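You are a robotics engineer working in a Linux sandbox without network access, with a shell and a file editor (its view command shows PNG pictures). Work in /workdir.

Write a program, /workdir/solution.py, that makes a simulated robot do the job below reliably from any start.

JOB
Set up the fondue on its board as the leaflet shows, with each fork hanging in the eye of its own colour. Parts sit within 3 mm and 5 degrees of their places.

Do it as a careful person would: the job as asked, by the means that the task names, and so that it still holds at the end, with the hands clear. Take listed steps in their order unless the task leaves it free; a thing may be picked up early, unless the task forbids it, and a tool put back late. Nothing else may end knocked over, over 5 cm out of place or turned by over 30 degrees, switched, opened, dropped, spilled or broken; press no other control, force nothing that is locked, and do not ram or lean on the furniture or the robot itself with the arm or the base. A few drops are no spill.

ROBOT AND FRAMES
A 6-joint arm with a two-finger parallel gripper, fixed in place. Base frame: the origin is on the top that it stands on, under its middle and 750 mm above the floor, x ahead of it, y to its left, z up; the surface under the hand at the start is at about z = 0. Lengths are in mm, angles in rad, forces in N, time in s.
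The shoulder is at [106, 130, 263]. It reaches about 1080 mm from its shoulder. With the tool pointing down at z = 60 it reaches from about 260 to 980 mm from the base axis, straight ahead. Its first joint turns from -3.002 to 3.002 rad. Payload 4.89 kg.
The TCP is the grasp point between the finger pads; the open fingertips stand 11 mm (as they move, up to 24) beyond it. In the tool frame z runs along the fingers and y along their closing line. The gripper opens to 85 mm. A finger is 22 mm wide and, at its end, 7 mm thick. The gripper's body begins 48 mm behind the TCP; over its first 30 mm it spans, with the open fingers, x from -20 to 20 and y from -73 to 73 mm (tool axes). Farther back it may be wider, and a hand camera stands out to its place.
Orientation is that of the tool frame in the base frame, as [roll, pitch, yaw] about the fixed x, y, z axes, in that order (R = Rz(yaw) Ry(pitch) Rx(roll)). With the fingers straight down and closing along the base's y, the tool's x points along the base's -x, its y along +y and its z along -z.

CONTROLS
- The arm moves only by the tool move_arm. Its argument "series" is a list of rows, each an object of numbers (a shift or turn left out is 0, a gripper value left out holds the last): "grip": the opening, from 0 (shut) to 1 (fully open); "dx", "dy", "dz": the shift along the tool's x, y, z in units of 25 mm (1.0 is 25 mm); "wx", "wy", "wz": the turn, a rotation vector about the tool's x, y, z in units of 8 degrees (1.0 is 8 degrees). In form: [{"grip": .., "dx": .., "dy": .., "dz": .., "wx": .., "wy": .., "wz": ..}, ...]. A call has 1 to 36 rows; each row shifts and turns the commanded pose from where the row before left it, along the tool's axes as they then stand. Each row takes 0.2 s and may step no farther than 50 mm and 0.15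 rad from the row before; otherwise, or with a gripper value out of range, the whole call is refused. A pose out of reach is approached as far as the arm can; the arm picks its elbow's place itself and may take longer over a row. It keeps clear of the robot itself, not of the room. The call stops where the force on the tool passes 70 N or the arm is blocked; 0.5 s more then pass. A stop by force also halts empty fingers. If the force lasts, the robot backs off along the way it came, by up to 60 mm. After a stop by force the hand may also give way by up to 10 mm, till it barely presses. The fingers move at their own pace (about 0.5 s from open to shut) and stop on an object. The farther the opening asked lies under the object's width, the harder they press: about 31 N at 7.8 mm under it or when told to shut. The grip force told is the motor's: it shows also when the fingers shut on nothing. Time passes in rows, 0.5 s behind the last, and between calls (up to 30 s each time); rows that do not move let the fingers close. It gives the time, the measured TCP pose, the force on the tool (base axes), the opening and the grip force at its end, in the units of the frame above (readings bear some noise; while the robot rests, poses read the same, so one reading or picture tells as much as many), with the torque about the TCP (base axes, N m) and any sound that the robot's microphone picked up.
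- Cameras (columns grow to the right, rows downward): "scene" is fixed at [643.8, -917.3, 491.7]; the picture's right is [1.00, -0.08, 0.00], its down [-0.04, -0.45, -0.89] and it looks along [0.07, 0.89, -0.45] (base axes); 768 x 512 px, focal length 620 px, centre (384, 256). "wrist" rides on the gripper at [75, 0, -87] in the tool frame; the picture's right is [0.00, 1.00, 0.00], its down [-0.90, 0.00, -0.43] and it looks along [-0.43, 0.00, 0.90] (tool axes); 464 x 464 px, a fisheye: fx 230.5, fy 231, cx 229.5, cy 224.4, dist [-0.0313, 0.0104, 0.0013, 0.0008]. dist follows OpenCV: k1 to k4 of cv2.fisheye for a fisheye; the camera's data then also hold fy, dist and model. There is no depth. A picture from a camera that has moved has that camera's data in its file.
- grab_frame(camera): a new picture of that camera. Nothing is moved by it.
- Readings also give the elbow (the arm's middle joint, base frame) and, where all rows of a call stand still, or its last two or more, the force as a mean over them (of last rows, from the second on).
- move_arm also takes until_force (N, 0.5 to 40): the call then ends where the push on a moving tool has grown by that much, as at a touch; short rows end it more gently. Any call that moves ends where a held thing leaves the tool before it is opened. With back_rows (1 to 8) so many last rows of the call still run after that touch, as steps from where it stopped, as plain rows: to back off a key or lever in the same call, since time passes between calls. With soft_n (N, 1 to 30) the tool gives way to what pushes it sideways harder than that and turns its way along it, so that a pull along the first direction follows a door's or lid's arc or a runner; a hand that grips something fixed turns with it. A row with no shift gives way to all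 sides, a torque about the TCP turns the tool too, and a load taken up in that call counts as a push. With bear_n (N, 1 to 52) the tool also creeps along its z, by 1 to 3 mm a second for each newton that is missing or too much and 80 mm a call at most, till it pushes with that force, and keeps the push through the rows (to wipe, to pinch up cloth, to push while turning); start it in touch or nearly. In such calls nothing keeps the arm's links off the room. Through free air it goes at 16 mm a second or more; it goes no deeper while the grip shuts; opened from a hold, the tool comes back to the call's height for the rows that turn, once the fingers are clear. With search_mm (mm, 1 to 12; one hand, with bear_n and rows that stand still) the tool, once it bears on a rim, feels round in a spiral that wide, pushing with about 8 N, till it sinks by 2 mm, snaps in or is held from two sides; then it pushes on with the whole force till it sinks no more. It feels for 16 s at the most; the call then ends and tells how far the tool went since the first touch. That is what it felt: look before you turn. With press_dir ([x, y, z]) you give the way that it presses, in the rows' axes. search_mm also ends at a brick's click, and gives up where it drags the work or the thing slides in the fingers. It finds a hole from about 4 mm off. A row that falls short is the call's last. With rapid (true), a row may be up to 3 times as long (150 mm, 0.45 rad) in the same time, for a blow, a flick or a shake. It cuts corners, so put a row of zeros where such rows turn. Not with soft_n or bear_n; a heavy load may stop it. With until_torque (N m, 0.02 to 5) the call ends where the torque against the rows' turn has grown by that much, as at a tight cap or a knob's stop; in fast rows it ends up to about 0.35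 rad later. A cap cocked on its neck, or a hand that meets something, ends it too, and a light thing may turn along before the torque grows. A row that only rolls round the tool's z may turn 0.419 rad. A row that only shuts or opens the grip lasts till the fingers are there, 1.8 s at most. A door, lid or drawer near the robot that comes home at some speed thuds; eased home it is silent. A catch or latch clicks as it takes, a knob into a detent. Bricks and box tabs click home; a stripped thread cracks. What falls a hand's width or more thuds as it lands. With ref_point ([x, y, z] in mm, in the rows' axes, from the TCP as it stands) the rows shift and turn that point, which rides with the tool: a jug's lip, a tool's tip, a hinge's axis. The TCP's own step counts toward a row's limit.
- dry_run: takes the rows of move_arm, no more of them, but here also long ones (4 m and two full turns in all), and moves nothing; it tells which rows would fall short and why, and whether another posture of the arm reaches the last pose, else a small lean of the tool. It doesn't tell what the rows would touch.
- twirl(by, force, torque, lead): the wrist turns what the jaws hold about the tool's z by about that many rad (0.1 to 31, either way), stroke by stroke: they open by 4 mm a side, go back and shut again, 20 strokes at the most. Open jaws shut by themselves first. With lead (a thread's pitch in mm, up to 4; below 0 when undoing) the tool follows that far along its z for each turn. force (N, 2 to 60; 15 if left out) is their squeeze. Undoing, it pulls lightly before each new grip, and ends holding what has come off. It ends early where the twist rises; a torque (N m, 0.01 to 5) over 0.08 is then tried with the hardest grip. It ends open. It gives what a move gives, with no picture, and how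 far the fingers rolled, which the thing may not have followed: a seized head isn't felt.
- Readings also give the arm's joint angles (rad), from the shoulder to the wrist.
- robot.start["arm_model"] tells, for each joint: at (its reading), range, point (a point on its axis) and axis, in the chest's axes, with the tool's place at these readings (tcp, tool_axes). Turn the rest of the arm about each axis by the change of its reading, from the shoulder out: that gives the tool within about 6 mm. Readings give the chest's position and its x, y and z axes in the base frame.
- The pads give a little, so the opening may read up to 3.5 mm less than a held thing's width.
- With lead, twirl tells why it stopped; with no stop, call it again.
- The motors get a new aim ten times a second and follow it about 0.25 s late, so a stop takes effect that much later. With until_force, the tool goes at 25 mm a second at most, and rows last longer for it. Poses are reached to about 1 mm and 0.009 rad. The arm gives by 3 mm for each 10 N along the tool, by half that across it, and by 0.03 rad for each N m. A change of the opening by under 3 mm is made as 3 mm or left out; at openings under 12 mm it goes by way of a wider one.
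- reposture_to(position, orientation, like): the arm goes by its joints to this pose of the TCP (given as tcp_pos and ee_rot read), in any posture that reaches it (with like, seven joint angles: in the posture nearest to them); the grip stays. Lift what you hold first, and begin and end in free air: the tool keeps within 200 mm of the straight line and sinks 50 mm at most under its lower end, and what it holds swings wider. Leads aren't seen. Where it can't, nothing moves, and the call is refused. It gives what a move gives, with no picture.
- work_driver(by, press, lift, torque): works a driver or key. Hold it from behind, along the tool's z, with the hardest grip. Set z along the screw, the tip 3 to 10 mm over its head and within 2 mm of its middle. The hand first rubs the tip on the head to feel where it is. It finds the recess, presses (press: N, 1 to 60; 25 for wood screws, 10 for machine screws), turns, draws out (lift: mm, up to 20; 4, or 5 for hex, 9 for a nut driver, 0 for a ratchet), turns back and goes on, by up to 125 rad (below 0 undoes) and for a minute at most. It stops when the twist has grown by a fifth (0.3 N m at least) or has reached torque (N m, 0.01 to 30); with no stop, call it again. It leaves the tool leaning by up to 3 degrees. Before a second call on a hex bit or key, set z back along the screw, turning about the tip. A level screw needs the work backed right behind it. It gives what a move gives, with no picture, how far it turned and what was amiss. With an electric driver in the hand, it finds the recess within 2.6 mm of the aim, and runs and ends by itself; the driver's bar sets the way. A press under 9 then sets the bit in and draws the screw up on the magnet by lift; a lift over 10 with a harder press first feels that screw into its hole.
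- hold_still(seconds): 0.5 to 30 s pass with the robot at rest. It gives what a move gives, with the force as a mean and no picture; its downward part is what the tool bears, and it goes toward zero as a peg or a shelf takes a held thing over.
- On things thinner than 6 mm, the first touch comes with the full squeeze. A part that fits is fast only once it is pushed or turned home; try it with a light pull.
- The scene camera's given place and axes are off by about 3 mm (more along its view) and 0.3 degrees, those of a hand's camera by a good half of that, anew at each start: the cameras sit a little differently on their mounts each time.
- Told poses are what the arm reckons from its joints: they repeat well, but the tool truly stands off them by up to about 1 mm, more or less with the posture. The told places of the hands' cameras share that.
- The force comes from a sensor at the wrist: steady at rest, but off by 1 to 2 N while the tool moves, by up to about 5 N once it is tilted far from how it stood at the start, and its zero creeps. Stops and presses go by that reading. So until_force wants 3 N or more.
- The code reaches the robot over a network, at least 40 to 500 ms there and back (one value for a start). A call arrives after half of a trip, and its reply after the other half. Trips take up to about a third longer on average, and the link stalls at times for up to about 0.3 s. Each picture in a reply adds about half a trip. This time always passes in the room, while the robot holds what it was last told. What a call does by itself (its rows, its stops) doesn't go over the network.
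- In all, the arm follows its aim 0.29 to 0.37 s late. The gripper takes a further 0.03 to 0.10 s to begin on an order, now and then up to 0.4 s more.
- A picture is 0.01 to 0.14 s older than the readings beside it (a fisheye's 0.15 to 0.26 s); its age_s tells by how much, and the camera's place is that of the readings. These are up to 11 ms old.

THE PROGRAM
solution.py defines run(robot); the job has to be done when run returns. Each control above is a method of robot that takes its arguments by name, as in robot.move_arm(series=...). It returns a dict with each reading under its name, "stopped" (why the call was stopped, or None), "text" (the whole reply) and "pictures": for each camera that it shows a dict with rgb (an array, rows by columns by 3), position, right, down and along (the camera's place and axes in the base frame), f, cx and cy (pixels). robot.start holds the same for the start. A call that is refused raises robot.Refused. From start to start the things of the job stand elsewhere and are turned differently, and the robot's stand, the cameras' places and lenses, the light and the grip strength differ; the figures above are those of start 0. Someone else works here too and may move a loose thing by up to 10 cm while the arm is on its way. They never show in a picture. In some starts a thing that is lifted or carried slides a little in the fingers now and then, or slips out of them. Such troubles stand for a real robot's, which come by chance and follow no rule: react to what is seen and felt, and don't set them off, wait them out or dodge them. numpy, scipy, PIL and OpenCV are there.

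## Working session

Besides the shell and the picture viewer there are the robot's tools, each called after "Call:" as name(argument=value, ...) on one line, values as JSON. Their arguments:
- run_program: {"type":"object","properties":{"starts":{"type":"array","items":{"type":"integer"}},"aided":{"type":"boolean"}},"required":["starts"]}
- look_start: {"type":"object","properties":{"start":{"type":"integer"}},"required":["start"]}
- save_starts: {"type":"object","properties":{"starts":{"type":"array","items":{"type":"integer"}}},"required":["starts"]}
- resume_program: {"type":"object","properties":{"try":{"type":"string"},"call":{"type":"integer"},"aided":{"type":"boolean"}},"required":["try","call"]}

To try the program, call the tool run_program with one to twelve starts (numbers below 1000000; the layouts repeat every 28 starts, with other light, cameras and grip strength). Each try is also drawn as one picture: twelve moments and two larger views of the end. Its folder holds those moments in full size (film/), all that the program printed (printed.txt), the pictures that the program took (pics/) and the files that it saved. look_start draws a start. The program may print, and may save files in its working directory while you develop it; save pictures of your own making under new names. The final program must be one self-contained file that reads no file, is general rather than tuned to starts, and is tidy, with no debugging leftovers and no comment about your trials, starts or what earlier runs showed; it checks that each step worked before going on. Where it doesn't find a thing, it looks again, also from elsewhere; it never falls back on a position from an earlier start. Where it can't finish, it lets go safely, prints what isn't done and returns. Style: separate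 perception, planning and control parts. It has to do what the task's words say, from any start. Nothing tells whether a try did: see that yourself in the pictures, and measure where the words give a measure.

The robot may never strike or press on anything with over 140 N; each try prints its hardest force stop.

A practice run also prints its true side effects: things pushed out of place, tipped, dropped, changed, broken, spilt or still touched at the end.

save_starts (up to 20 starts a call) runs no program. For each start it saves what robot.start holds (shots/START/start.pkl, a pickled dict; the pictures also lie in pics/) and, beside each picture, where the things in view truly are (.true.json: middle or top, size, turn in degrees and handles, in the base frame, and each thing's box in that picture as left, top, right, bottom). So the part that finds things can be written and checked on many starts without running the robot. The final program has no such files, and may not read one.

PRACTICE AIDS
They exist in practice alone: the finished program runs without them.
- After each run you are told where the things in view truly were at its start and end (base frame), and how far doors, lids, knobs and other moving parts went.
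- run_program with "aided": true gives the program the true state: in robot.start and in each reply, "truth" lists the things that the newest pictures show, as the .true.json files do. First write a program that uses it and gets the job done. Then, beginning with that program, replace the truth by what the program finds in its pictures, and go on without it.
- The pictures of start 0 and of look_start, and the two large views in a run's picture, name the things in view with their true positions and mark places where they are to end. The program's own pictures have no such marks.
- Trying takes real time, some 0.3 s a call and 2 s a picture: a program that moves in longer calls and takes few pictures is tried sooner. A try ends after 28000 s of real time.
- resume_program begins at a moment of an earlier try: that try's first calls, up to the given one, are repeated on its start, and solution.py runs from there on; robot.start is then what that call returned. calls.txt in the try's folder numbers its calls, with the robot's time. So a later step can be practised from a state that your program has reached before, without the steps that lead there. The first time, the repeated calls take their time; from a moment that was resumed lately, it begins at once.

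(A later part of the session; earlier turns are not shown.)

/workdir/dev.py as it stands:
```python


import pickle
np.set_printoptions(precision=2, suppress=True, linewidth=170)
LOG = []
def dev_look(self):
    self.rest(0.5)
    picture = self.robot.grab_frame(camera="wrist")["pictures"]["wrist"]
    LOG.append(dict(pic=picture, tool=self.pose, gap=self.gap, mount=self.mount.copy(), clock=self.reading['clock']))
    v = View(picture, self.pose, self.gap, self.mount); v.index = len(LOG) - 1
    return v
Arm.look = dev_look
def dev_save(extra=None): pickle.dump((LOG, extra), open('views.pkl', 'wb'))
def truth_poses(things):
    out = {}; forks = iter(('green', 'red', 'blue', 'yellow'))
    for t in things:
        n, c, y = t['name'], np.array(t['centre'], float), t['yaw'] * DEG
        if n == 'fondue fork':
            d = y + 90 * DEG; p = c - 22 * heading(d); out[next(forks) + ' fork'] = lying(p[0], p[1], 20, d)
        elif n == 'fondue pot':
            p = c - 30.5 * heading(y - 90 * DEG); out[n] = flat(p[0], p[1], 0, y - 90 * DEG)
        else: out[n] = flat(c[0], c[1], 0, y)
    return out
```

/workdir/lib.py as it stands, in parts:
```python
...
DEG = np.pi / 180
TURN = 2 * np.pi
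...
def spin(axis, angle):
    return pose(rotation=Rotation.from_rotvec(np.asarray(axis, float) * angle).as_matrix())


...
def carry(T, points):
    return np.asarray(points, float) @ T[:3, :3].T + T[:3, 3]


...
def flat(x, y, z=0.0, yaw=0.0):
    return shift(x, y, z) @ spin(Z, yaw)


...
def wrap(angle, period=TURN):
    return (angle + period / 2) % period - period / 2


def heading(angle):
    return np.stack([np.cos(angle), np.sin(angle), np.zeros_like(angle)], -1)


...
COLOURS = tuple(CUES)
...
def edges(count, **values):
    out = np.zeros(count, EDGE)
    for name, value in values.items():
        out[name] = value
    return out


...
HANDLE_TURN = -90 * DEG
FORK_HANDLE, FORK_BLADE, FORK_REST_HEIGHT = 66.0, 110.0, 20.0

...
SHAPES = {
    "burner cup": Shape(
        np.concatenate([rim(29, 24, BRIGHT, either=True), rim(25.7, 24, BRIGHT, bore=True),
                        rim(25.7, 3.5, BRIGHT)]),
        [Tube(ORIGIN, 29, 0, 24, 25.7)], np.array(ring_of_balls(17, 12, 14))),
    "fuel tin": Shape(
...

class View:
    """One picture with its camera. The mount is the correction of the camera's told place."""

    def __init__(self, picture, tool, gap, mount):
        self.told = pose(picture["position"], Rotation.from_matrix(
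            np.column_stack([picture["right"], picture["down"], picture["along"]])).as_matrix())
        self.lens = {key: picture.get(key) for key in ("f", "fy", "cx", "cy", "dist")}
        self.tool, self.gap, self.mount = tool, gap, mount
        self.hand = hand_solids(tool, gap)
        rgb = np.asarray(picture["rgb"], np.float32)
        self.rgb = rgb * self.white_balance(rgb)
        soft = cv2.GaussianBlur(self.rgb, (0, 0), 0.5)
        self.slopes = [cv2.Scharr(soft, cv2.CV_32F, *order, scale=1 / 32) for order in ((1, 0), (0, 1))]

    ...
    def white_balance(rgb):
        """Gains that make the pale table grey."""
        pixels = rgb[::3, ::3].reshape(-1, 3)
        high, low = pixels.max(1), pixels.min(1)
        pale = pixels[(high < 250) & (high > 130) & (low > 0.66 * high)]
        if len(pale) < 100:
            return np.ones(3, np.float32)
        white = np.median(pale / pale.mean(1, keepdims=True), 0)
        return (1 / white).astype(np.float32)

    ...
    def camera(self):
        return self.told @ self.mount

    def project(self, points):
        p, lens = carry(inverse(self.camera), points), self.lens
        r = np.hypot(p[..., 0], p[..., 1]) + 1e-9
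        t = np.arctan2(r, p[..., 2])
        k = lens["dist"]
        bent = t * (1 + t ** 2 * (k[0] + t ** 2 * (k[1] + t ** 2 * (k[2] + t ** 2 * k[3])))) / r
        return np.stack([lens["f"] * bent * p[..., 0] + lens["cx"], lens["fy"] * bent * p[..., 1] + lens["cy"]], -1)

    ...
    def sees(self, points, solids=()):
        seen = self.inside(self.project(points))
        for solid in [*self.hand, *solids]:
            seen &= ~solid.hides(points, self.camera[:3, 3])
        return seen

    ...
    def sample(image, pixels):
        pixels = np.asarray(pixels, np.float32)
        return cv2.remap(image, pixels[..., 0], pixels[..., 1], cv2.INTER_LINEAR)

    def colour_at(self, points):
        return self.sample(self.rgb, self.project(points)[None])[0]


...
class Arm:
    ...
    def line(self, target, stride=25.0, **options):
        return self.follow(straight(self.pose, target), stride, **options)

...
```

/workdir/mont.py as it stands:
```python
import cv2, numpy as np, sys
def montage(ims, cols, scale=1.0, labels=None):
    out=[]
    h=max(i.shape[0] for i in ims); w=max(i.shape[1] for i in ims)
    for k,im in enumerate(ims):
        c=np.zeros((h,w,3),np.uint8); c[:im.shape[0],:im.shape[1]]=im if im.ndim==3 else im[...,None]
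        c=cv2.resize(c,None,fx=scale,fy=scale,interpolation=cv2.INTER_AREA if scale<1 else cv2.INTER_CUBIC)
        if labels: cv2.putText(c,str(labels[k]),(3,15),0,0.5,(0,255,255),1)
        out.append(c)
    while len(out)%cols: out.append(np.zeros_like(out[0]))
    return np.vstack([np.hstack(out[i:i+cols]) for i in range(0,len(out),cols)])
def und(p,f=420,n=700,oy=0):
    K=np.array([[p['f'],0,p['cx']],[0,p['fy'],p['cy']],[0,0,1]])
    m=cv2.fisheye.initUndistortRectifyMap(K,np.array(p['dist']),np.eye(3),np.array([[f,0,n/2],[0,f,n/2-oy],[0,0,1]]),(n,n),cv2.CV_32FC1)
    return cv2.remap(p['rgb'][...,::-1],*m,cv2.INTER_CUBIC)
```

Call:
run_program(starts=[1,9,12,16,21,23,25,27], aided=true)

```text
start 1: the program ran to its end; ended at 52 s after 31 calls; force stops 0; side effects: none; picture: runs/008_start1/film.png
truly, at the start (base frame, mm): fondue board middle [609.0, -158.0, 68.0], turned 180.0 degrees; burner cup middle [1057.0, -242.0, 12.0], turned -158.0 degrees; fuel tin middle [478.0, -321.0, 20.0], turned 165.0 degrees; flame ring middle [577.0, -311.0, 8.0], turned -17.0 degrees; snuffer middle [731.0, -304.0, 16.0], turned -33.0 degrees; iron stand middle [869.0, -279.0, 43.0], turned 54.0 degrees; fondue pot middle [944.0, -82.0, 36.0], turned 98.0 degrees; pot lid middle [314.0, -83.0, 20.0], turned 3.0 degrees; fondue fork middle [238.0, -329.0, 20.0], turned -78.0 degrees; fondue fork middle [231.0, -294.0, 20.0], turned -78.0 degrees; fondue fork middle [223.0, -259.0, 20.0], turned -78.0 degrees; fondue fork middle [216.0, -223.0, 20.0], turned -78.0 degrees; fork rest middle [225.0, -277.0, 12.0], turned -168.0 degrees
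truly, at the end (base frame, mm): fondue board middle [609.0, -158.0, 68.0], turned 180.0 degrees; burner cup middle [1057.0, -242.0, 12.0], turned -158.0 degrees; fuel tin middle [478.0, -321.0, 20.0], turned 165.0 degrees; flame ring middle [577.0, -311.0, 8.0], turned -17.0 degrees; snuffer middle [731.0, -304.0, 16.0], turned -33.0 degrees; iron stand middle [869.0, -279.0, 43.0], turned 54.0 degrees; fondue pot middle [944.0, -82.0, 36.0], turned 98.0 degrees; pot lid middle [314.0, -83.0, 20.0], turned 3.0 degrees; fondue fork middle [238.0, -329.0, 20.0], turned -78.0 degrees; fondue fork middle [231.0, -294.0, 20.0], turned -78.0 degrees; fondue fork middle [223.0, -259.0, 20.0], turned -78.0 degrees; fondue fork middle [216.0, -223.0, 20.0], turned -78.0 degrees; fork rest middle [225.0, -277.0, 12.0], turned -168.0 degrees; leaflet middle [677.0, 176.0, 133.0], turned -7.0 degrees

start 9: the program ran to its end; ended at 46 s after 31 calls; force stops 3, the hardest at 108 N; side effects: fondue crown on the floor; fondue snuffer on the floor; fondue leaflet is still touched; fondue leaflet does not stay where it was left; picture: runs/008_start9/film.png
truly, at the start (base frame, mm): fondue board middle [469.0, -410.0, 68.0], turned 171.0 degrees; burner cup middle [956.0, -527.0, 12.0], turned 92.0 degrees; fuel tin middle [566.0, -624.0, 20.0], turned -138.0 degrees; flame ring middle [435.0, -621.0, 8.0], turned 161.0 degrees; snuffer middle [308.0, -572.0, 16.0], turned 113.0 degrees; iron stand middle [792.0, -586.0, 43.0], turned 10.0 degrees; fondue pot middle [801.0, -403.0, 36.0], turned 96.0 degrees; pot lid middle [197.0, -338.0, 20.0], turned 26.0 degrees; fondue fork middle [139.0, -605.0, 20.0], turned -78.0 degrees; fondue fork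 middle [131.0, -570.0, 20.0], turned -78.0 degrees; fondue fork middle [123.0, -535.0, 20.0], turned -78.0 degrees; fondue fork middle [116.0, -500.0, 20.0], turned -78.0 degrees; leaflet middle [615.0, -119.0, 133.0], turned -11.0 degrees
truly, at the end (base frame, mm): fondue board middle [274.0, -642.0, 68.0], turned 168.0 degrees; burner cup middle [956.0, -527.0, 12.0], turned 92.0 degrees; fuel tin middle [566.0, -624.0, 20.0], turned -138.0 degrees; iron stand middle [792.0, -586.0, 43.0], turned 10.0 degrees; fondue pot middle [802.0, -432.0, 36.0], turned 123.0 degrees; pot lid middle [40.0, -571.0, 20.0], turned 42.0 degrees; fondue fork middle [-14.0, -763.0, 18.0], turned -96.0 degrees; fondue fork middle [-11.0, -727.0, 19.0], turned -95.0 degrees; fondue fork middle [-8.0, -692.0, 20.0], turned -95.0 degrees; fondue fork middle [-5.0, -656.0, 21.0], turned -95.0 degrees; leaflet middle [237.0, -363.0, 145.0], turned -13.0 degrees
stopped in row 16: the force on the tool passed its limit at 108 N (the readings are from after the stop); the commanded pose is now the measured one
stopped in row 9: the force on the tool passed its limit at 70 N (the readings are from after the stop); the commanded pose is now the measured one
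stopped in row 18: the force on the tool passed its limit at 73 N (the readings are from after the stop); the commanded pose is now the measured one
the arm fell short

start 12: the program ran to its end; ended at 47 s after 31 calls; force stops 0; side effects: none; picture: runs/008_start12/film.png
truly, at the start (base frame, mm): fondue board middle [584.0, -56.0, 68.0], turned 178.0 degrees; burner cup middle [1012.0, -232.0, 12.0], turned 76.0 degrees; fuel tin middle [577.0, -242.0, 20.0], turned 32.0 degrees; flame ring middle [686.0, -246.0, 8.0], turned 31.0 degrees; snuffer middle [412.0, -253.0, 16.0], turned 19.0 degrees; iron stand middle [839.0, -252.0, 43.0], turned 1.0 degrees; fondue pot middle [933.0, -53.0, 36.0], turned 99.0 degrees; pot lid middle [298.0, -39.0, 20.0], turned 20.0 degrees; fondue fork middle [256.0, -285.0, 20.0], turned -93.0 degrees; fondue fork middle [257.0, -249.0, 20.0], turned -93.0 degrees; fondue fork middle [259.0, -213.0, 20.0], turned -93.0 degrees; fondue fork middle [261.0, -177.0, 20.0], turned -93.0 degrees; leaflet middle [677.0, 195.0, 133.0], turned -1.0 degrees
truly, at the end (base frame, mm): fondue board middle [584.0, -56.0, 68.0], turned 178.0 degrees; burner cup middle [1012.0, -232.0, 12.0], turned 76.0 degrees; fuel tin middle [577.0, -242.0, 20.0], turned 32.0 degrees; flame ring middle [686.0, -246.0, 8.0], turned 31.0 degrees; snuffer middle [412.0, -253.0, 16.0], turned 19.0 degrees; iron stand middle [839.0, -252.0, 43.0], turned 1.0 degrees; fondue pot middle [933.0, -53.0, 36.0], turned 99.0 degrees; pot lid middle [298.0, -39.0, 20.0], turned 20.0 degrees; fondue fork middle [256.0, -285.0, 20.0], turned -93.0 degrees; fondue fork middle [257.0, -249.0, 20.0], turned -93.0 degrees; fondue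 fork middle [259.0, -213.0, 20.0], turned -93.0 degrees; fondue fork middle [261.0, -177.0, 20.0], turned -93.0 degrees; fork rest middle [256.0, -231.0, 12.0], turned 177.0 degrees; leaflet middle [677.0, 195.0, 133.0], turned -1.0 degrees

start 16: the program ran to its end; ended at 54 s after 31 calls; force stops 3, the hardest at 115 N; side effects: fondue leaflet is still touched; picture: runs/008_start16/film.png
truly, at the start (base frame, mm): fondue board middle [477.0, -426.0, 68.0], turned -2.0 degrees; burner cup middle [950.0, -551.0, 12.0], turned -119.0 degrees; fuel tin middle [318.0, -612.0, 20.0], turned -178.0 degrees; flame ring middle [458.0, -603.0, 8.0], turned 84.0 degrees; snuffer middle [593.0, -635.0, 16.0], turned -81.0 degrees; iron stand middle [769.0, -574.0, 43.0], turned -100.0 degrees; fondue pot middle [801.0, -391.0, 36.0], turned 100.0 degrees; pot lid middle [203.0, -293.0, 20.0], turned -27.0 degrees; fondue fork middle [159.0, -610.0, 20.0], turned -98.0 degrees; fondue fork middle [164.0, -575.0, 20.0], turned -98.0 degrees; fondue fork middle [168.0, -539.0, 20.0], turned -98.0 degrees; fondue fork middle [173.0, -503.0, 20.0], turned -98.0 degrees; fork rest middle [164.0, -557.0, 12.0], turned 172.0 degrees
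truly, at the end (base frame, mm): fondue board middle [472.0, -441.0, 68.0], turned -7.0 degrees; burner cup middle [950.0, -551.0, 12.0], turned -119.0 degrees; fuel tin middle [318.0, -612.0, 20.0], turned -178.0 degrees; flame ring middle [458.0, -603.0, 8.0], turned 84.0 degrees; snuffer middle [593.0, -635.0, 16.0], turned -81.0 degrees; iron stand middle [769.0, -574.0, 43.0], turned -100.0 degrees; fondue pot middle [790.0, -432.0, 36.0], turned 117.0 degrees; pot lid middle [194.0, -293.0, 20.0], turned -23.0 degrees; fondue fork middle [159.0, -610.0, 20.0], turned -98.0 degrees; fondue fork middle [164.0, -575.0, 20.0], turned -98.0 degrees; fondue fork middle [168.0, -539.0, 20.0], turned -98.0 degrees; fondue fork middle [173.0, -503.0, 20.0], turned -98.0 degrees; leaflet middle [398.0, -267.0, 161.0], turned -27.0 degrees; fork rest middle [164.0, -557.0, 12.0], turned 172.0 degrees
stopped in row 16: the force on the tool passed its limit at 105 N (the readings are from after the stop); the commanded pose is now the measured one
stopped in row 6: the force on the tool passed its limit at 115 N (the readings are from after the stop); the commanded pose is now the measured one
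stopped in row 9: the force on the tool passed its limit at 98 N (the readings are from after the stop); the commanded pose is now the measured one
stopped in row 8: the arm was blocked (hand on something outside); the commanded pose is now the measured one

start 21: the program ran to its end; ended at 52 s after 31 calls; force stops 0; side effects: none; picture: runs/008_start21/film.png
truly, at the start (base frame, mm): fondue board middle [601.0, -187.0, 68.0], turned -7.0 degrees; burner cup middle [995.0, -313.0, 12.0], turned 94.0 degrees; fuel tin middle [474.0, -392.0, 20.0], turned -53.0 degrees; flame ring middle [564.0, -363.0, 8.0], turned -21.0 degrees; snuffer middle [668.0, -393.0, 16.0], turned 169.0 degrees; iron stand middle [819.0, -380.0, 43.0], turned -3.0 degrees; fondue pot middle [909.0, -151.0, 36.0], turned 69.0 degrees; pot lid middle [330.0, -57.0, 20.0], turned 21.0 degrees; fondue fork middle [253.0, -316.0, 20.0], turned -58.0 degrees; fondue fork middle [234.0, -285.0, 20.0], turned -58.0 degrees; fondue fork middle [215.0, -255.0, 20.0], turned -58.0 degrees; fondue fork middle [196.0, -224.0, 20.0], turned -58.0 degrees; fork rest middle [223.0, -271.0, 12.0], turned -148.0 degrees
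truly, at the end (base frame, mm): fondue board middle [601.0, -187.0, 68.0], turned -7.0 degrees; burner cup middle [995.0, -313.0, 12.0], turned 94.0 degrees; fuel tin middle [474.0, -392.0, 20.0], turned -53.0 degrees; flame ring middle [564.0, -363.0, 8.0], turned -21.0 degrees; snuffer middle [668.0, -393.0, 16.0], turned 169.0 degrees; iron stand middle [819.0, -380.0, 43.0], turned -3.0 degrees; fondue pot middle [909.0, -151.0, 36.0], turned 69.0 degrees; pot lid middle [330.0, -57.0, 20.0], turned 21.0 degrees; fondue fork middle [253.0, -316.0, 20.0], turned -58.0 degrees; fondue fork middle [234.0, -285.0, 20.0], turned -58.0 degrees; fondue fork middle [215.0, -255.0, 20.0], turned -58.0 degrees; fondue fork middle [196.0, -224.0, 20.0], turned -58.0 degrees; leaflet middle [731.0, 98.0, 133.0], turned 6.0 degrees; fork rest middle [223.0, -271.0, 12.0], turned -148.0 degrees

start 23: the program ran to its end; ended at 57 s after 31 calls; force stops 0; side effects: none; picture: runs/008_start23/film.png
truly, at the start (base frame, mm): fondue board middle [670.0, -1.0, 68.0], turned 41.0 degrees; burner cup middle [1064.0, 206.0, 12.0], turned -147.0 degrees; fuel tin middle [535.0, 95.0, 20.0], turned -83.0 degrees; flame ring middle [709.0, -198.0, 8.0], turned -24.0 degrees; snuffer middle [988.0, 267.0, 16.0], turned -61.0 degrees; iron stand middle [936.0, 117.0, 43.0], turned 46.0 degrees; fondue pot middle [861.0, 312.0, 36.0], turned 129.0 degrees; pot lid middle [343.0, -54.0, 20.0], turned -69.0 degrees; fondue fork middle [502.0, -286.0, 20.0], turned -75.0 degrees; fondue fork middle [493.0, -251.0, 20.0], turned -75.0 degrees; fondue fork middle [484.0, -216.0, 20.0], turned -75.0 degrees; fondue fork middle [475.0, -181.0, 20.0],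 turned -75.0 degrees; fork rest middle [486.0, -234.0, 12.0], turned -165.0 degrees
truly, at the end (base frame, mm): fondue board middle [670.0, -1.0, 68.0], turned 41.0 degrees; burner cup middle [1064.0, 206.0, 12.0], turned -147.0 degrees; fuel tin middle [535.0, 95.0, 20.0], turned -83.0 degrees; flame ring middle [709.0, -198.0, 8.0], turned -24.0 degrees; snuffer middle [988.0, 267.0, 16.0], turned -61.0 degrees; iron stand middle [936.0, 117.0, 43.0], turned 46.0 degrees; fondue pot middle [861.0, 312.0, 36.0], turned 129.0 degrees; pot lid middle [343.0, -54.0, 20.0], turned -69.0 degrees; fondue fork middle [502.0, -286.0, 20.0], turned -75.0 degrees; fondue fork middle [493.0, -251.0, 20.0], turned -75.0 degrees; fondue fork middle [484.0, -216.0, 20.0], turned -75.0 degrees; fondue fork middle [475.0, -181.0, 20.0], turned -75.0 degrees; fork rest middle [486.0, -234.0, 12.0], turned -165.0 degrees; leaflet middle [507.0, 329.0, 133.0], turned 51.0 degrees

start 25: the program ran to its end; ended at 52 s after 31 calls; force stops 0; side effects: none; picture: runs/008_start25/film.png
truly, at the start (base frame, mm): fondue board middle [658.0, 11.0, 68.0], turned -135.0 degrees; burner cup middle [1076.0, 234.0, 12.0], turned 0.0 degrees; fuel tin middle [686.0, -219.0, 20.0], turned -137.0 degrees; flame ring middle [764.0, -100.0, 8.0], turned -100.0 degrees; snuffer middle [870.0, -25.0, 16.0], turned 56.0 degrees; iron stand middle [959.0, 117.0, 43.0], turned 30.0 degrees; fondue pot middle [850.0, 263.0, 36.0], turned 130.0 degrees; pot lid middle [372.0, -98.0, 20.0], turned 18.0 degrees; fondue fork middle [543.0, -269.0, 20.0], turned -42.0 degrees; fondue fork middle [516.0, -245.0, 20.0], turned -42.0 degrees; fondue fork middle [489.0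, -221.0, 20.0], turned -42.0 degrees; fondue fork middle [463.0, -197.0, 20.0], turned -42.0 degrees; leaflet middle [477.0, 303.0, 133.0], turned 35.0 degrees; fork rest middle [501.0, -234.0, 12.0], turned -132.0 degrees
truly, at the end (base frame, mm): fondue board middle [658.0, 11.0, 68.0], turned -135.0 degrees; burner cup middle [1076.0, 234.0, 12.0], turned 0.0 degrees; fuel tin middle [686.0, -219.0, 20.0], turned -137.0 degrees; flame ring middle [764.0, -100.0, 8.0], turned -100.0 degrees; snuffer middle [870.0, -25.0, 16.0], turned 56.0 degrees; iron stand middle [959.0, 117.0, 43.0], turned 30.0 degrees; fondue pot middle [850.0, 263.0, 36.0], turned 130.0 degrees; pot lid middle [372.0, -98.0, 20.0], turned 18.0 degrees; fondue fork middle [543.0, -269.0, 20.0], turned -42.0 degrees; fondue fork middle [516.0, -245.0, 20.0], turned -42.0 degrees; fondue fork middle [489.0, -221.0, 20.0], turned -42.0 degrees; fondue fork middle [463.0, -197.0, 20.0], turned -42.0 degrees; fork rest middle [501.0, -234.0, 12.0], turned -132.0 degrees; leaflet middle [477.0, 303.0, 133.0], turned 35.0 degrees

start 27: the program ran to its end; ended at 59 s after 31 calls; force stops 0; side effects: none; picture: runs/008_start27/film.png
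truly, at the start (base frame, mm): fondue board middle [681.0, 42.0, 68.0], turned 40.0 degrees; burner cup middle [1083.0, 241.0, 12.0], turned -121.0 degrees; fuel tin middle [684.0, -194.0, 20.0], turned 126.0 degrees; flame ring middle [775.0, -111.0, 8.0], turned -81.0 degrees; snuffer middle [859.0, -3.0, 16.0], turned 97.0 degrees; iron stand middle [957.0, 135.0, 43.0], turned 169.0 degrees; fondue pot middle [856.0, 311.0, 36.0], turned 141.0 degrees; pot lid middle [442.0, -94.0, 20.0], turned 60.0 degrees; fondue fork middle [581.0, -309.0, 20.0], turned -45.0 degrees; fondue fork middle [555.0, -283.0, 20.0], turned -45.0 degrees; fondue fork middle [530.0, -258.0, 20.0], turned -45.0 degrees; fondue fork middle [504.0, -232.0, 20.0], turned -45.0 degrees; fork rest middle [541.0, -272.0, 12.0], turned -135.0 degrees
truly, at the end (base frame, mm): fondue board middle [681.0, 42.0, 68.0], turned 40.0 degrees; burner cup middle [1083.0, 241.0, 12.0], turned -121.0 degrees; fuel tin middle [684.0, -194.0, 20.0], turned 126.0 degrees; flame ring middle [775.0, -111.0, 8.0], turned -81.0 degrees; snuffer middle [859.0, -3.0, 16.0], turned 97.0 degrees; iron stand middle [957.0, 135.0, 43.0], turned 169.0 degrees; fondue pot middle [856.0, 311.0, 36.0], turned 141.0 degrees; pot lid middle [442.0, -94.0, 20.0], turned 60.0 degrees; fondue fork middle [581.0, -309.0, 20.0], turned -45.0 degrees; fondue fork middle [555.0, -283.0, 20.0], turned -45.0 degrees; fondue fork middle [530.0, -258.0, 20.0], turned -45.0 degrees; fondue fork middle [504.0, -232.0, 20.0], turned -45.0 degrees; leaflet middle [593.0, 361.0, 133.0], turned 40.0 degrees; fork rest middle [541.0, -272.0, 12.0], turned -135.0 degrees
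```

```bash
cd /workdir; cat > data.py <<'E'
from lib import *
import glob
LEAF={1:(677,176,-7),16:None,21:(731,98,6),23:(507,329,51),27:(593,361,40)}
def load(d,n=None):
    L,P=pickle.load(open(d+'/views.pkl','rb')); m=np.eye(4)
    s=int(d.split('start')[-1])
    if isinstance(P,dict) and 'leaflet' not in P and LEAF.get(s): x,y,a=LEAF[s]; P['leaflet']=flat(x,y,0,a*DEG)
    if s in(9,16) and '008_' in d: L=L[:7]
    return s,[View(l['pic'],l['tool'],l['gap'],m) for l in L[:n]],P
SURVEYS=sorted(glob.glob('/workdir/runs/00[78]_start*'))
E
cat > t2.py <<'E'
from data import *
from mont import montage
c=lambda r,z,n=8:[(*(r*heading(a)[:2]),z) for a in np.arange(n)*TURN/n]
probes={'lid':('pot lid',c(45,14)),'lidknob':('pot lid',c(4,38)),'potin':('fondue pot',c(58,71)),'potrim':('fondue pot',c(67.5,71)),'tin':('fuel tin',c(10,40)),'ring':('flame ring',c(24,16)),
'snknob':('snuffer',c(3,28)),'sndisc':('snuffer',c(15,10)),'stand':('iron stand',c(55,85)),'wood':('fondue board',[(x,y,16) for x in(-120,10,60) for y in (20,60)]),'brass':('fondue board',np.array(c(32.5,24))+(-60,0,0)),'table':('pot lid',c(100,0)),'cup':('burner cup',c(15,24))}
for k in COLOURS: probes[k]=(k+' fork',[(0,0,z) for z in(15,30,45)])
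out={k:[] for k in probes}; ims=[]
for d in SURVEYS:
    s,V,P=load(d)
    for k,(n,pts) in probes.items():
        W=carry(P[n],pts)
        for v in V:
            ok=v.sees(W)&(np.linalg.norm(W-v.camera[:3,3],axis=1)<600)
            if ok.any(): out[k]+=list(v.colour_at(W[ok]))
    if s in(2,11,12,23):
        al=62*DEG; a,b=np.meshgrid(np.arange(-230,230,.6),np.arange(165,-165,-.6))
        W=carry(P['leaflet'],np.stack([a,-27+b*np.cos(al),133+b*np.sin(al)],-1)); v=V[4 if s in(2,12) else 5]
        im=View.sample(v.rgb,v.project(W))[...,::-1].clip(0,255).astype(np.uint8).copy()
        for g in range(-200,201,50): cv2.line(im,(int((g+230)/.6),0),(int((g+230)/.6),600),(255,0,255),1); cv2.line(im,(0,int((165-g)/.6)),(800,int((165-g)/.6)),(255,0,255),1)
        ims.append(im)
for k,v in out.items():
    v=np.array(v); h=cv2.cvtColor(v[None].astype(np.float32),cv2.COLOR_RGB2HSV)[0]; h[:,0]=(h[:,0]+60)%360-60
    print(k,len(v),'H',np.percentile(h[:,0],[5,25,50,75,95]).round(),'S',np.percentile(h[:,1],[5,25,50,75,95]).round(2),'V',np.percentile(h[:,2],[5,25,50,75,95]).round())
cv2.imwrite('v/a.png',montage(ims,2))
E
python3 t2.py
```

```text
lid 397 H [-10.   1.   2.   3.   4.] S [0.22 0.52 0.73 0.8  0.87] V [145. 171. 191. 216. 237.]
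lidknob 368 H [-26.   5. 103. 227. 269.] S [0.01 0.03 0.06 0.12 0.49] V [ 31.  44.  66.  85. 121.]
potin 197 H [ 34.  43.  46. 197. 229.] S [0.04 0.11 0.18 0.23 0.27] V [174. 193. 217. 246. 291.]
potrim 195 H [-34.  -5.   4.  13. 272.] S [0.07 0.15 0.21 0.31 0.6 ] V [170. 201. 213. 225. 241.]
tin 356 H [207. 211. 212. 215. 216.] S [0.43 0.48 0.61 0.7  0.75] V [223. 242. 264. 285. 303.]
ring 372 H [ 45.  50.  63.  81. 224.] S [0.05 0.16 0.3  0.47 0.7 ] V [188. 215. 233. 244. 271.]
snknob 264 H [  0.  51. 207. 216. 239.] S [0.02 0.03 0.05 0.08 0.19] V [ 56.  90. 113. 130. 157.]
sndisc 291 H [ 29. 215. 223. 227. 235.] S [0.03 0.08 0.13 0.19 0.28] V [ 77. 160. 239. 276. 299.]
stand 188 H [ 26. 188. 213. 220. 238.] S [0.01 0.03 0.06 0.08 0.2 ] V [ 80.  95. 103. 117. 142.]
wood 391 H [19. 23. 24. 25. 27.] S [0.21 0.3  0.34 0.41 0.5 ] V [104. 126. 139. 157. 177.]
brass 519 H [33. 39. 43. 47. 56.] S [0.16 0.31 0.47 0.59 0.75] V [103. 137. 168. 192. 226.]
table 387 H [ 25.  50. 212. 224. 246.] S [0.01 0.02 0.03 0.07 0.14] V [148. 185. 212. 243. 273.]
cup 78 H [ 39. 171. 215. 222. 232.] S [0.02 0.06 0.1  0.15 0.25] V [ 56.  98. 172. 254. 299.]
red 78 H [-1.  1.  2.  3.  4.] S [0.54 0.61 0.69 0.78 0.82] V [149. 183. 200. 220. 233.]
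yellow 94 H [50. 53. 55. 60. 69.] S [0.34 0.53 0.63 0.74 0.83] V [200. 221. 234. 242. 247.]
green 71 H [112. 121. 124. 126. 133.] S [0.34 0.41 0.46 0.51 0.55] V [100. 133. 154. 172. 190.]
blue 88 H [219. 220. 221. 222. 223.] S [0.55 0.6  0.64 0.7  0.73] V [140. 171. 202. 220. 248.]
```

View /workdir/v/a.png

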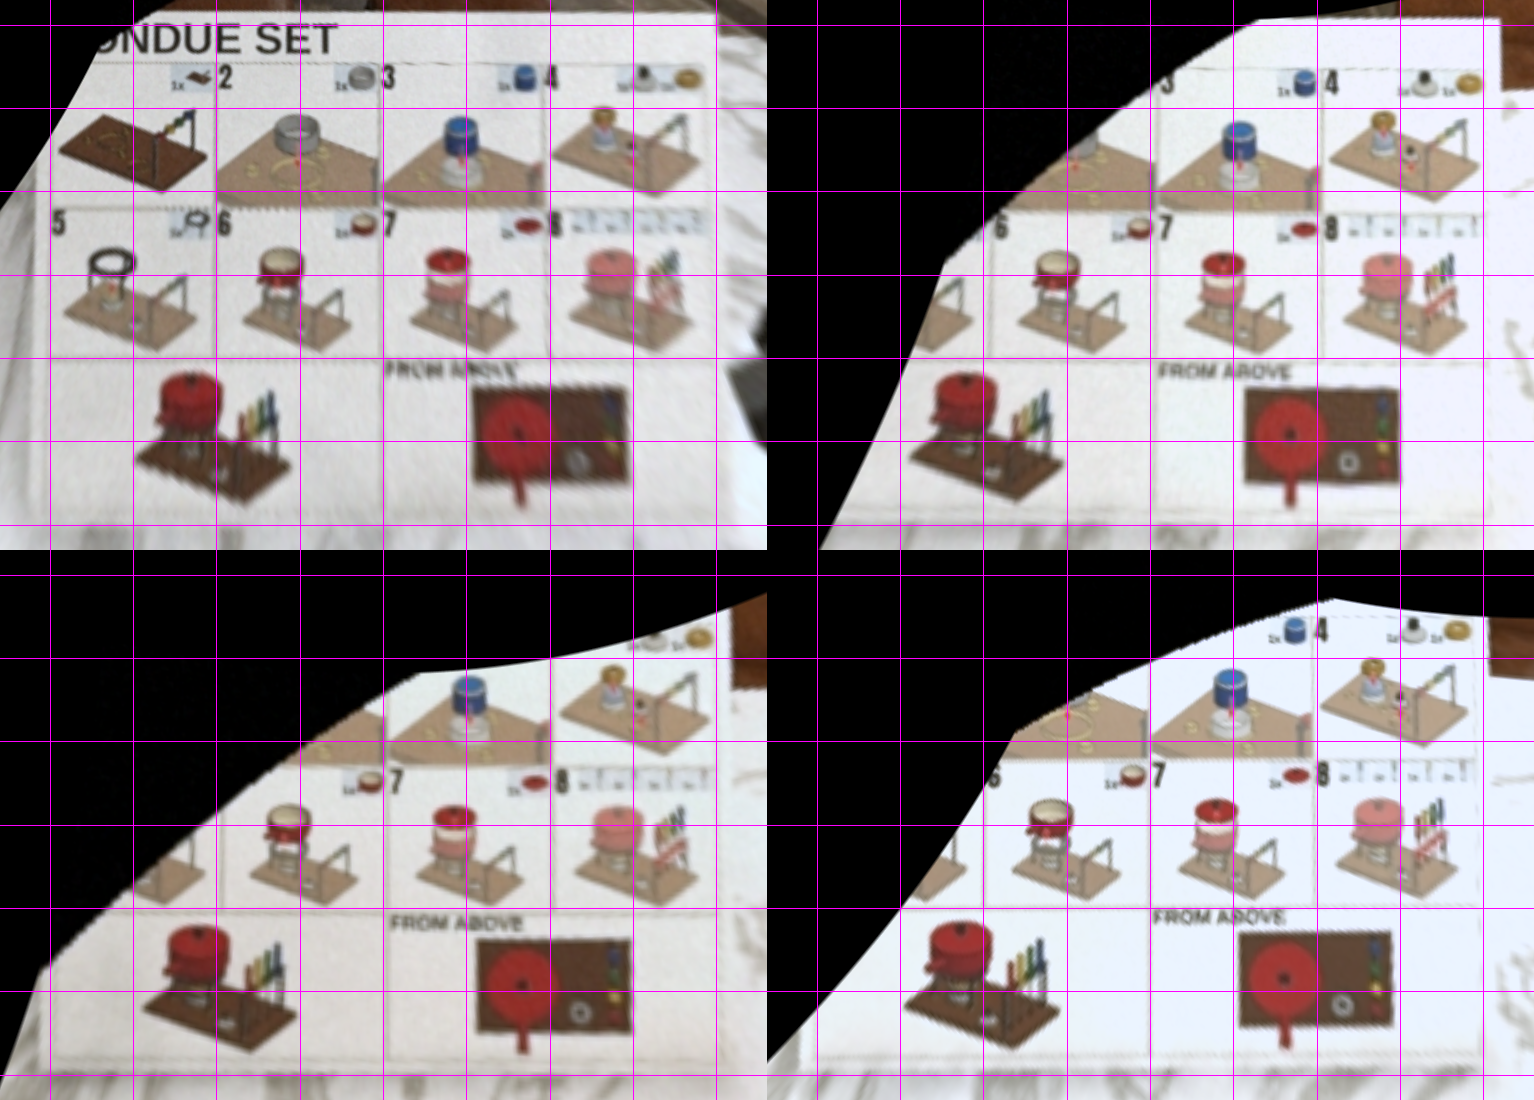

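```bash
cd /workdir; python3 - <<'E'
s=open('src/c1_fit.py').read()
s=s.replace("self.rgb = rgb * self.white_balance(rgb)","self.rgb = np.minimum(rgb * self.white_balance(rgb), 255)")
s=s.replace("return (1 / white).astype(np.float32)","return (white.max() / white).astype(np.float32)")
s=s.replace("""        self.slopes = [""","""        self.looks = {}
        self.slopes = [""")
s=s.replace("""    def colour_at(self, points):""","""    def look(self, name):
        \"\"\"How much each pixel looks like this kind of surface, from 0 to 1; "free" is what the hand doesn't hide.\"\"\"
        if not self.looks:
            self.looks = surface_looks(self.rgb)
            rows, columns = np.mgrid[:self.rgb.shape[0]:4, :self.rgb.shape[1]:4] + 1.5
            x, y = (columns - self.lens["cx"]) / self.lens["f"], (rows - self.lens["cy"]) / self.lens["fy"]
            t = np.hypot(x, y)
            t_true = t * (1 - self.lens["dist"][0] * t ** 2)
            rays = np.stack([x * np.sin(t_true) / t, y * np.sin(t_true) / t, np.cos(t_true)], -1)
            free = self.sees(carry(self.camera, 400 * rays.reshape(-1, 3))).reshape(t.shape).astype(np.float32)
            self.looks["free"] = cv2.resize(cv2.erode(free, np.ones((3, 3))), self.rgb.shape[1::-1])
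        return self.looks[name]

    def colour_at(self, points):""")
s=s.replace("""class View:""","""def ramp(value, low, high):
    return np.clip((value - low) / (high - low), 0, 1)


def surface_looks(rgb):
    hue, saturation, value = cv2.split(cv2.cvtColor(cv2.GaussianBlur(rgb, (0, 0), 0.6), cv2.COLOR_RGB2HSV))
    value = value / np.percentile(value, 85)

    def tint(middle, width, vivid):
        return ramp(np.abs(wrap(hue - middle, 360)), width + 4, width - 3) * ramp(saturation, vivid / 2.5, vivid)

    return {"red": tint(-3, 13, 0.3), "yellow": tint(55, 18, 0.3), "green": tint(125, 30, 0.3),
            "blue": tint(214, 22, 0.4), "wood": tint(24, 12, 0.22),
            "dark": ramp(value, 0.8, 0.5), "grey": ramp(saturation, 0.4, 0.15),
            "pale": ramp(value, 0.4, 0.65) * ramp(saturation, 0.35, 0.15)}


class View:""")
open('src/c1_fit.py','w').write(s)
E
cat > src/c2_find.py <<'E'


# ======================================================================================
# Perception: finding things
# ======================================================================================

class Floorplan:
    """What several views show, laid on level planes and seen from above."""

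    def __init__(self, views, low, high, cell):
        self.views, self.low, self.cell = views, np.array(low[:2], float), cell
        self.size = tuple(int(n) for n in 4 * np.ceil((np.array(high[:2]) - self.low) / cell / 4))
        self.maps = {}

    def layers(self, z):
        """Each view with the pixel and the weight of each cell of the plane at this height."""
        x, y = np.meshgrid(*(self.low[i] + self.cell * (np.arange(0, self.size[i], 4) + 1.5) for i in (0, 1)))
        points = np.stack([x, y, np.full_like(x, z)], -1)
        for view in self.views:
            sight = view.camera[:3, 3] - points
            weight = np.clip(sight[..., 2], 0, None) * 400 ** 3 / np.linalg.norm(sight, axis=-1) ** 4
            pixels = cv2.resize(view.project(points).astype(np.float32), self.size)
            yield view, pixels, cv2.resize(weight.astype(np.float32), self.size) * view.sample(view.look("free"), pixels)

    def blend(self, key, z, draw, unseen):
        if (key, z) not in self.maps:
            total, weights = 0.004 * unseen, 0.004
            for view, pixels, weight in self.layers(z):
                total, weights = total + weight * draw(view, pixels), weights + weight
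            self.maps[key, z] = total / weights
        return self.maps[key, z]

    def look(self, name, z):
        return self.blend(name, z, lambda view, pixels: view.sample(view.look(name), pixels), 0.3)

    def slope(self, cue, either, z):
        """The cue's gradient as complex numbers of size up to one; their angle is doubled where the sign is free."""
        def draw(view, pixels):
            image = cv2.GaussianBlur(view.sample(view.rgb @ np.float32(cue), pixels), (0, 0), 0.7)
            g = (cv2.Sobel(image, cv2.CV_32F, 1, 0) + 1j * cv2.Sobel(image, cv2.CV_32F, 0, 1)) / 8
            return g * g / (np.abs(g) ** 2 + 36) if either else -g / np.sqrt(np.abs(g) ** 2 + 36)
        return self.blend((tuple(cue), either), z, draw, 0.0)

    def gather(self, image, offsets, weights):
        """For each cell, the weighted sum of the image at these offsets from it."""
        cells = np.round(offsets / self.cell).astype(int)
        pad = np.abs(cells).max()
        image, total = np.pad(image, pad, mode="edge"), 0
        for (i, j), weight in zip(cells + pad, weights):
            total = total + weight * image[j:j + self.size[1], i:i + self.size[0]]
        return total


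def circle(*radii):
    return np.vstack([r * heading(np.arange(n) * TURN / n)[:, :2] for r in radii for n in [int(min(r, 14)) + 4]])


def lattice(xs, ys):
    return np.array([(x, y) for x in xs for y in ys], float)


def on_leaflet(look, up, *across):
    return look, round(133 + up * np.sin(LEAFLET_SLANT)), lattice(across, [up * np.cos(LEAFLET_SLANT) - 27])


def fork_signs(colour):
    return [(colour, 0, lattice(range(-58, -5, 8), [-2, 2])), ("not " + colour, 0, lattice(range(-58, -5, 16), [-14, 14])),
            ("not " + colour, 0, lattice([-76, 10], [-3, 3]))]


# What a thing shows from above: kinds of surface, each at a height and at points round the thing's origin.
SIGNS = {
    "fondue board": [("wood", 16, lattice(range(-135, 136, 45), [-78, -30, 30, 78])),
                     ("not wood", 16, lattice(range(-120, 121, 40), [-108, 108])),
                     ("not wood", 16, lattice([-168, 168], range(-60, 61, 30)))],
    "leaflet": [on_leaflet("red", -80, -120, -108, 72, 92), on_leaflet("dark", -80, 115, 130),
                on_leaflet("pale", -80, -170, -30, 0, 30, 175), on_leaflet("red", 4, 39, 137),
                on_leaflet("dark", 76, -170, -150), on_leaflet("blue", 76, 48), on_leaflet("pale", 76, 5, 85)],
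    "burner cup": [("grey", 24, circle(12, 24)), ("pale", 0, circle(42))],
    "fuel tin": [("blue", 40, circle(6, 15)), ("not blue", 40, circle(32))],
    "flame ring": [("yellow", 16, circle(16, 24)), ("not yellow", 16, circle(4, 37))],
    "snuffer": [("dark", 27, circle(3)), ("not dark", 9, circle(16)), ("grey", 9, circle(16))],
    "iron stand": [("dark", 85, circle(55)), ("grey", 85, circle(55)), ("not dark", 85, circle(34, 74))],
    "fondue pot": [("red", 70, circle(68)), ("not red", 70, circle(25, 55))],
    "pot lid": [("red", 12, circle(35, 50, 64)), ("not red", 12, circle(82)), ("not red", 36, circle(5))],
    **{f"{colour} fork": fork_signs(colour) for colour in COLOURS},
}
TURN_STEPS = {"fondue board": np.arange(0, 180, 4) * DEG, "leaflet": np.arange(0, 360, 4) * DEG,
              **{f"{colour} fork": np.arange(0, 180, 7.5) * DEG for colour in COLOURS}}


def sign_score(plan, name, z, yaw):
    turn, score = spin(Z, yaw)[:2, :2], 1.0
    for look, height, points in SIGNS[name]:
        image = plan.look(look.split()[-1], z + height)
        share = plan.gather(image, points @ turn.T, np.full(len(points), np.float32(1 / len(points))))
        score = score * (0.03 + 0.97 * (1 - share if look.startswith("not") else share))
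    return score


def rim_score(plan, shape, z):
    """How well the shape's level, upward-facing rims lie on edges."""
    e = shape.outline[(shape.outline["girth"] == 0) & (shape.outline["cap"][:, 2] > 0)]
    kinds = np.column_stack([e["cue"], e["either"], e["at"][:, 2]])
    total = 0
    for kind in np.unique(kinds, axis=0):
        group = e[(kinds == kind).all(1)]
        out = (group["wall"][:, 0] - 1j * group["wall"][:, 1]).astype(np.complex64)
        total = total + plan.gather(plan.slope(kind[:3], bool(kind[3]), z + kind[4]), group["at"][:, :2],
                                    out ** 2 if kind[3] else out).real
    return np.maximum(total / len(e), 0)


def candidates(plan, name, z=0.0, count=3):
    """The likeliest (score, x, y, yaw) of a thing whose origin is at this height."""
    best, best_yaw = np.zeros(plan.size[::-1]), np.zeros(plan.size[::-1])
    for yaw in TURN_STEPS.get(name, [0.0]):
        score = sign_score(plan, name, z, yaw)
        best_yaw[score > best] = yaw
        best = np.maximum(best, score)
    if name not in TURN_STEPS:
        best = np.sqrt(best) * rim_score(plan, SHAPES[name], z)
    best = cv2.GaussianBlur(best, (0, 0), 1.2 if name in TURN_STEPS else 0.5)
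    found = []
    for _ in range(count):
        j, i = np.unravel_index(best.argmax(), best.shape)
        found.append((float(best[j, i]), *(plan.low + plan.cell * np.array([i, j])), best_yaw[j, i]))
        cv2.circle(best, (int(i), int(j)), int(35 / plan.cell), 0, -1)
    return found
E
python3 - <<'E'
s=open('/workdir/src/b_set.py').read()
s=s.replace("FORK_HANDLE, FORK_BLADE","LEAFLET_SLANT = 62 * DEG\nFORK_HANDLE, FORK_BLADE",1)
open('/workdir/src/b_set.py','w').write(s)
E
cat > mk.sh <<'E'
cd /workdir; cat src/*.py > final.py; cat final.py dev.py > lib.py
E
sh mk.sh; cat > t3.py <<'E'
from data import *
import time,sys
for d in SURVEYS:
    s,V,P=load(d,6); t=time.time(); line=[]
    coarse=Floorplan(V,(-100,-900),(1300,700),5); fine=Floorplan(V,(0,-800),(1200,550),2)
    for n in SIGNS:
        z=20 if 'fork' in n else 0
        c=candidates(coarse if n in('fondue board','leaflet') else fine,n,z)
        if n not in P: line.append(f'{n}: ? {c[0][0]:.2f} {c[1][0]:.2f}'); continue
        ref=(lambda x,y,a: np.array([x,y])-33*heading(a)[:2]) if 'fork' in n else (lambda x,y,a: np.array([x,y]))
        tp=carry(P[n],(0,0,33))[:2] if 'fork' in n else P[n][:2,3]
        e=[np.linalg.norm(ref(*k[1:])-tp) for k in c]; k=int(np.argmin(e)); fal=max([x[0] for x,ee in zip(c,e) if ee>50]+[0])
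        line.append(f"{n.split()[0 if 'fork' in n else -1]} {c[k][0]:.2f}/{fal:.2f} e{e[k]:.0f}")
    print(s,' | '.join(line),f'{time.time()-t:.0f}s',flush=True)
E
python3 t3.py
```

```text
11 board 0.86/0.52 e4 | leaflet 0.22/0.01 e3 | cup 0.44/0.23 e1 | tin 0.62/0.17 e2 | ring 0.83/0.22 e3 | snuffer 0.57/0.26 e4 | stand 0.26/0.19 e9 | pot 0.44/0.04 e3 | lid 0.89/0.08 e1 | red 0.98/0.71 e2 | yellow 0.86/0.63 e1 | green 0.96/0.00 e3 | blue 0.98/0.54 e3 3s
2 board 0.85/0.00 e1 | leaflet 0.01/0.01 e3 | cup 0.29/0.20 e4 | tin 0.28/0.19 e1 | ring 0.46/0.23 e1 | snuffer 0.25/0.28 e6 | stand 0.48/0.15 e2 | pot 0.22/0.03 e2 | lid 0.81/0.10 e4 | red 0.97/0.47 e1 | yellow 0.70/0.56 e2 | green 0.96/0.00 e1 | blue 0.98/0.00 e2 3s
1 board 0.79/0.49 e4 | leaflet 0.03/0.01 e5 | cup 0.28/0.19 e2 | tin 0.42/0.17 e4 | ring 0.27/0.22 e6 | snuffer 0.32/0.22 e3 | stand 0.52/0.14 e7 | pot 0.14/0.03 e4 | lid 0.75/0.10 e4 | red 0.96/0.60 e2 | yellow 0.82/0.55 e3 | green 0.94/0.00 e5 | blue 0.59/0.00 e4 2s
12 board 0.84/0.46 e4 | leaflet 0.03/0.01 e6 | cup 0.37/0.20 e2 | tin 0.57/0.17 e1 | ring 0.46/0.24 e2 | snuffer 0.48/0.32 e2 | stand 0.51/0.12 e5 | pot 0.20/0.04 e4 | lid 0.80/0.09 e2 | red 0.92/0.60 e1 | yellow 0.76/0.56 e1 | green 0.91/0.00 e2 | blue 0.93/0.47 e1 3s
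16 board 0.82/0.00 e2 | leaflet: ? 0.03 0.01 | cup 0.34/0.19 e3 | tin 0.65/0.18 e0 | ring 0.82/0.28 e1 | snuffer 0.50/0.45 e3 | stand 0.67/0.15 e6 | pot 0.32/0.04 e3 | lid 0.90/0.08 e1 | red 0.57/0.61 e651 | yellow 0.78/0.58 e2 | green 0.28/0.28 e68 | blue 0.57/0.60 e1 3s
21 board 0.84/0.00 e7 | leaflet 0.02/0.00 e4 | cup 0.35/0.22 e3 | tin 0.70/0.18 e2 | ring 0.71/0.25 e3 | snuffer 0.53/0.29 e2 | stand 0.41/0.16 e5 | pot 0.37/0.03 e2 | lid 0.84/0.08 e3 | red 0.97/0.49 e3 | yellow 0.88/0.75 e4 | green 0.97/0.00 e4 | blue 0.98/0.55 e3 2s
23 board 0.84/0.00 e1 | leaflet 0.05/0.01 e2 | cup 0.32/0.24 e4 | tin 0.45/0.15 e1 | ring 0.50/0.23 e4 | snuffer 0.43/0.32 e4 | stand 0.65/0.20 e9 | pot 0.23/0.06 e7 | lid 0.79/0.12 e3 | red 0.97/0.67 e1 | yellow 0.77/0.57 e4 | green 0.98/0.00 e1 | blue 0.98/0.00 e1 3s
25 board 0.71/0.00 e8 | leaflet 0.05/0.01 e4 | cup 0.32/0.33 e0 | tin 0.19/0.18 e2 | ring 0.30/0.30 e208 | snuffer 0.35/0.47 e648 | stand 0.46/0.15 e5 | pot 0.06/0.05 e5 | lid 0.59/0.07 e3 | red 0.96/0.59 e3 | yellow 0.70/0.62 e0 | green 0.95/0.00 e4 | blue 0.97/0.00 e4 3s
27 board 0.82/0.00 e2 | leaflet 0.34/0.00 e3 | cup 0.36/0.20 e1 | tin 0.55/0.18 e3 | ring 0.35/0.23 e5 | snuffer 0.49/0.32 e5 | stand 0.71/0.24 e8 | pot 0.31/0.05 e6 | lid 0.81/0.11 e2 | red 0.97/0.74 e2 | yellow 0.78/0.60 e2 | green 0.96/0.00 e2 | blue 0.98/0.45 e2 2s
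9 board 0.87/0.46 e6 | leaflet 0.09/0.00 e4 | cup 0.28/0.23 e4 | tin 0.67/0.16 e2 | ring 0.82/0.27 e3 | snuffer 0.39/0.38 e6 | stand 0.57/0.14 e6 | pot 0.34/0.04 e3 | lid 0.88/0.09 e1 | red 0.64/0.64 e664 | yellow 0.85/0.58 e5 | green 0.27/0.27 e563 | blue 0.59/0.53 e10 2s
```

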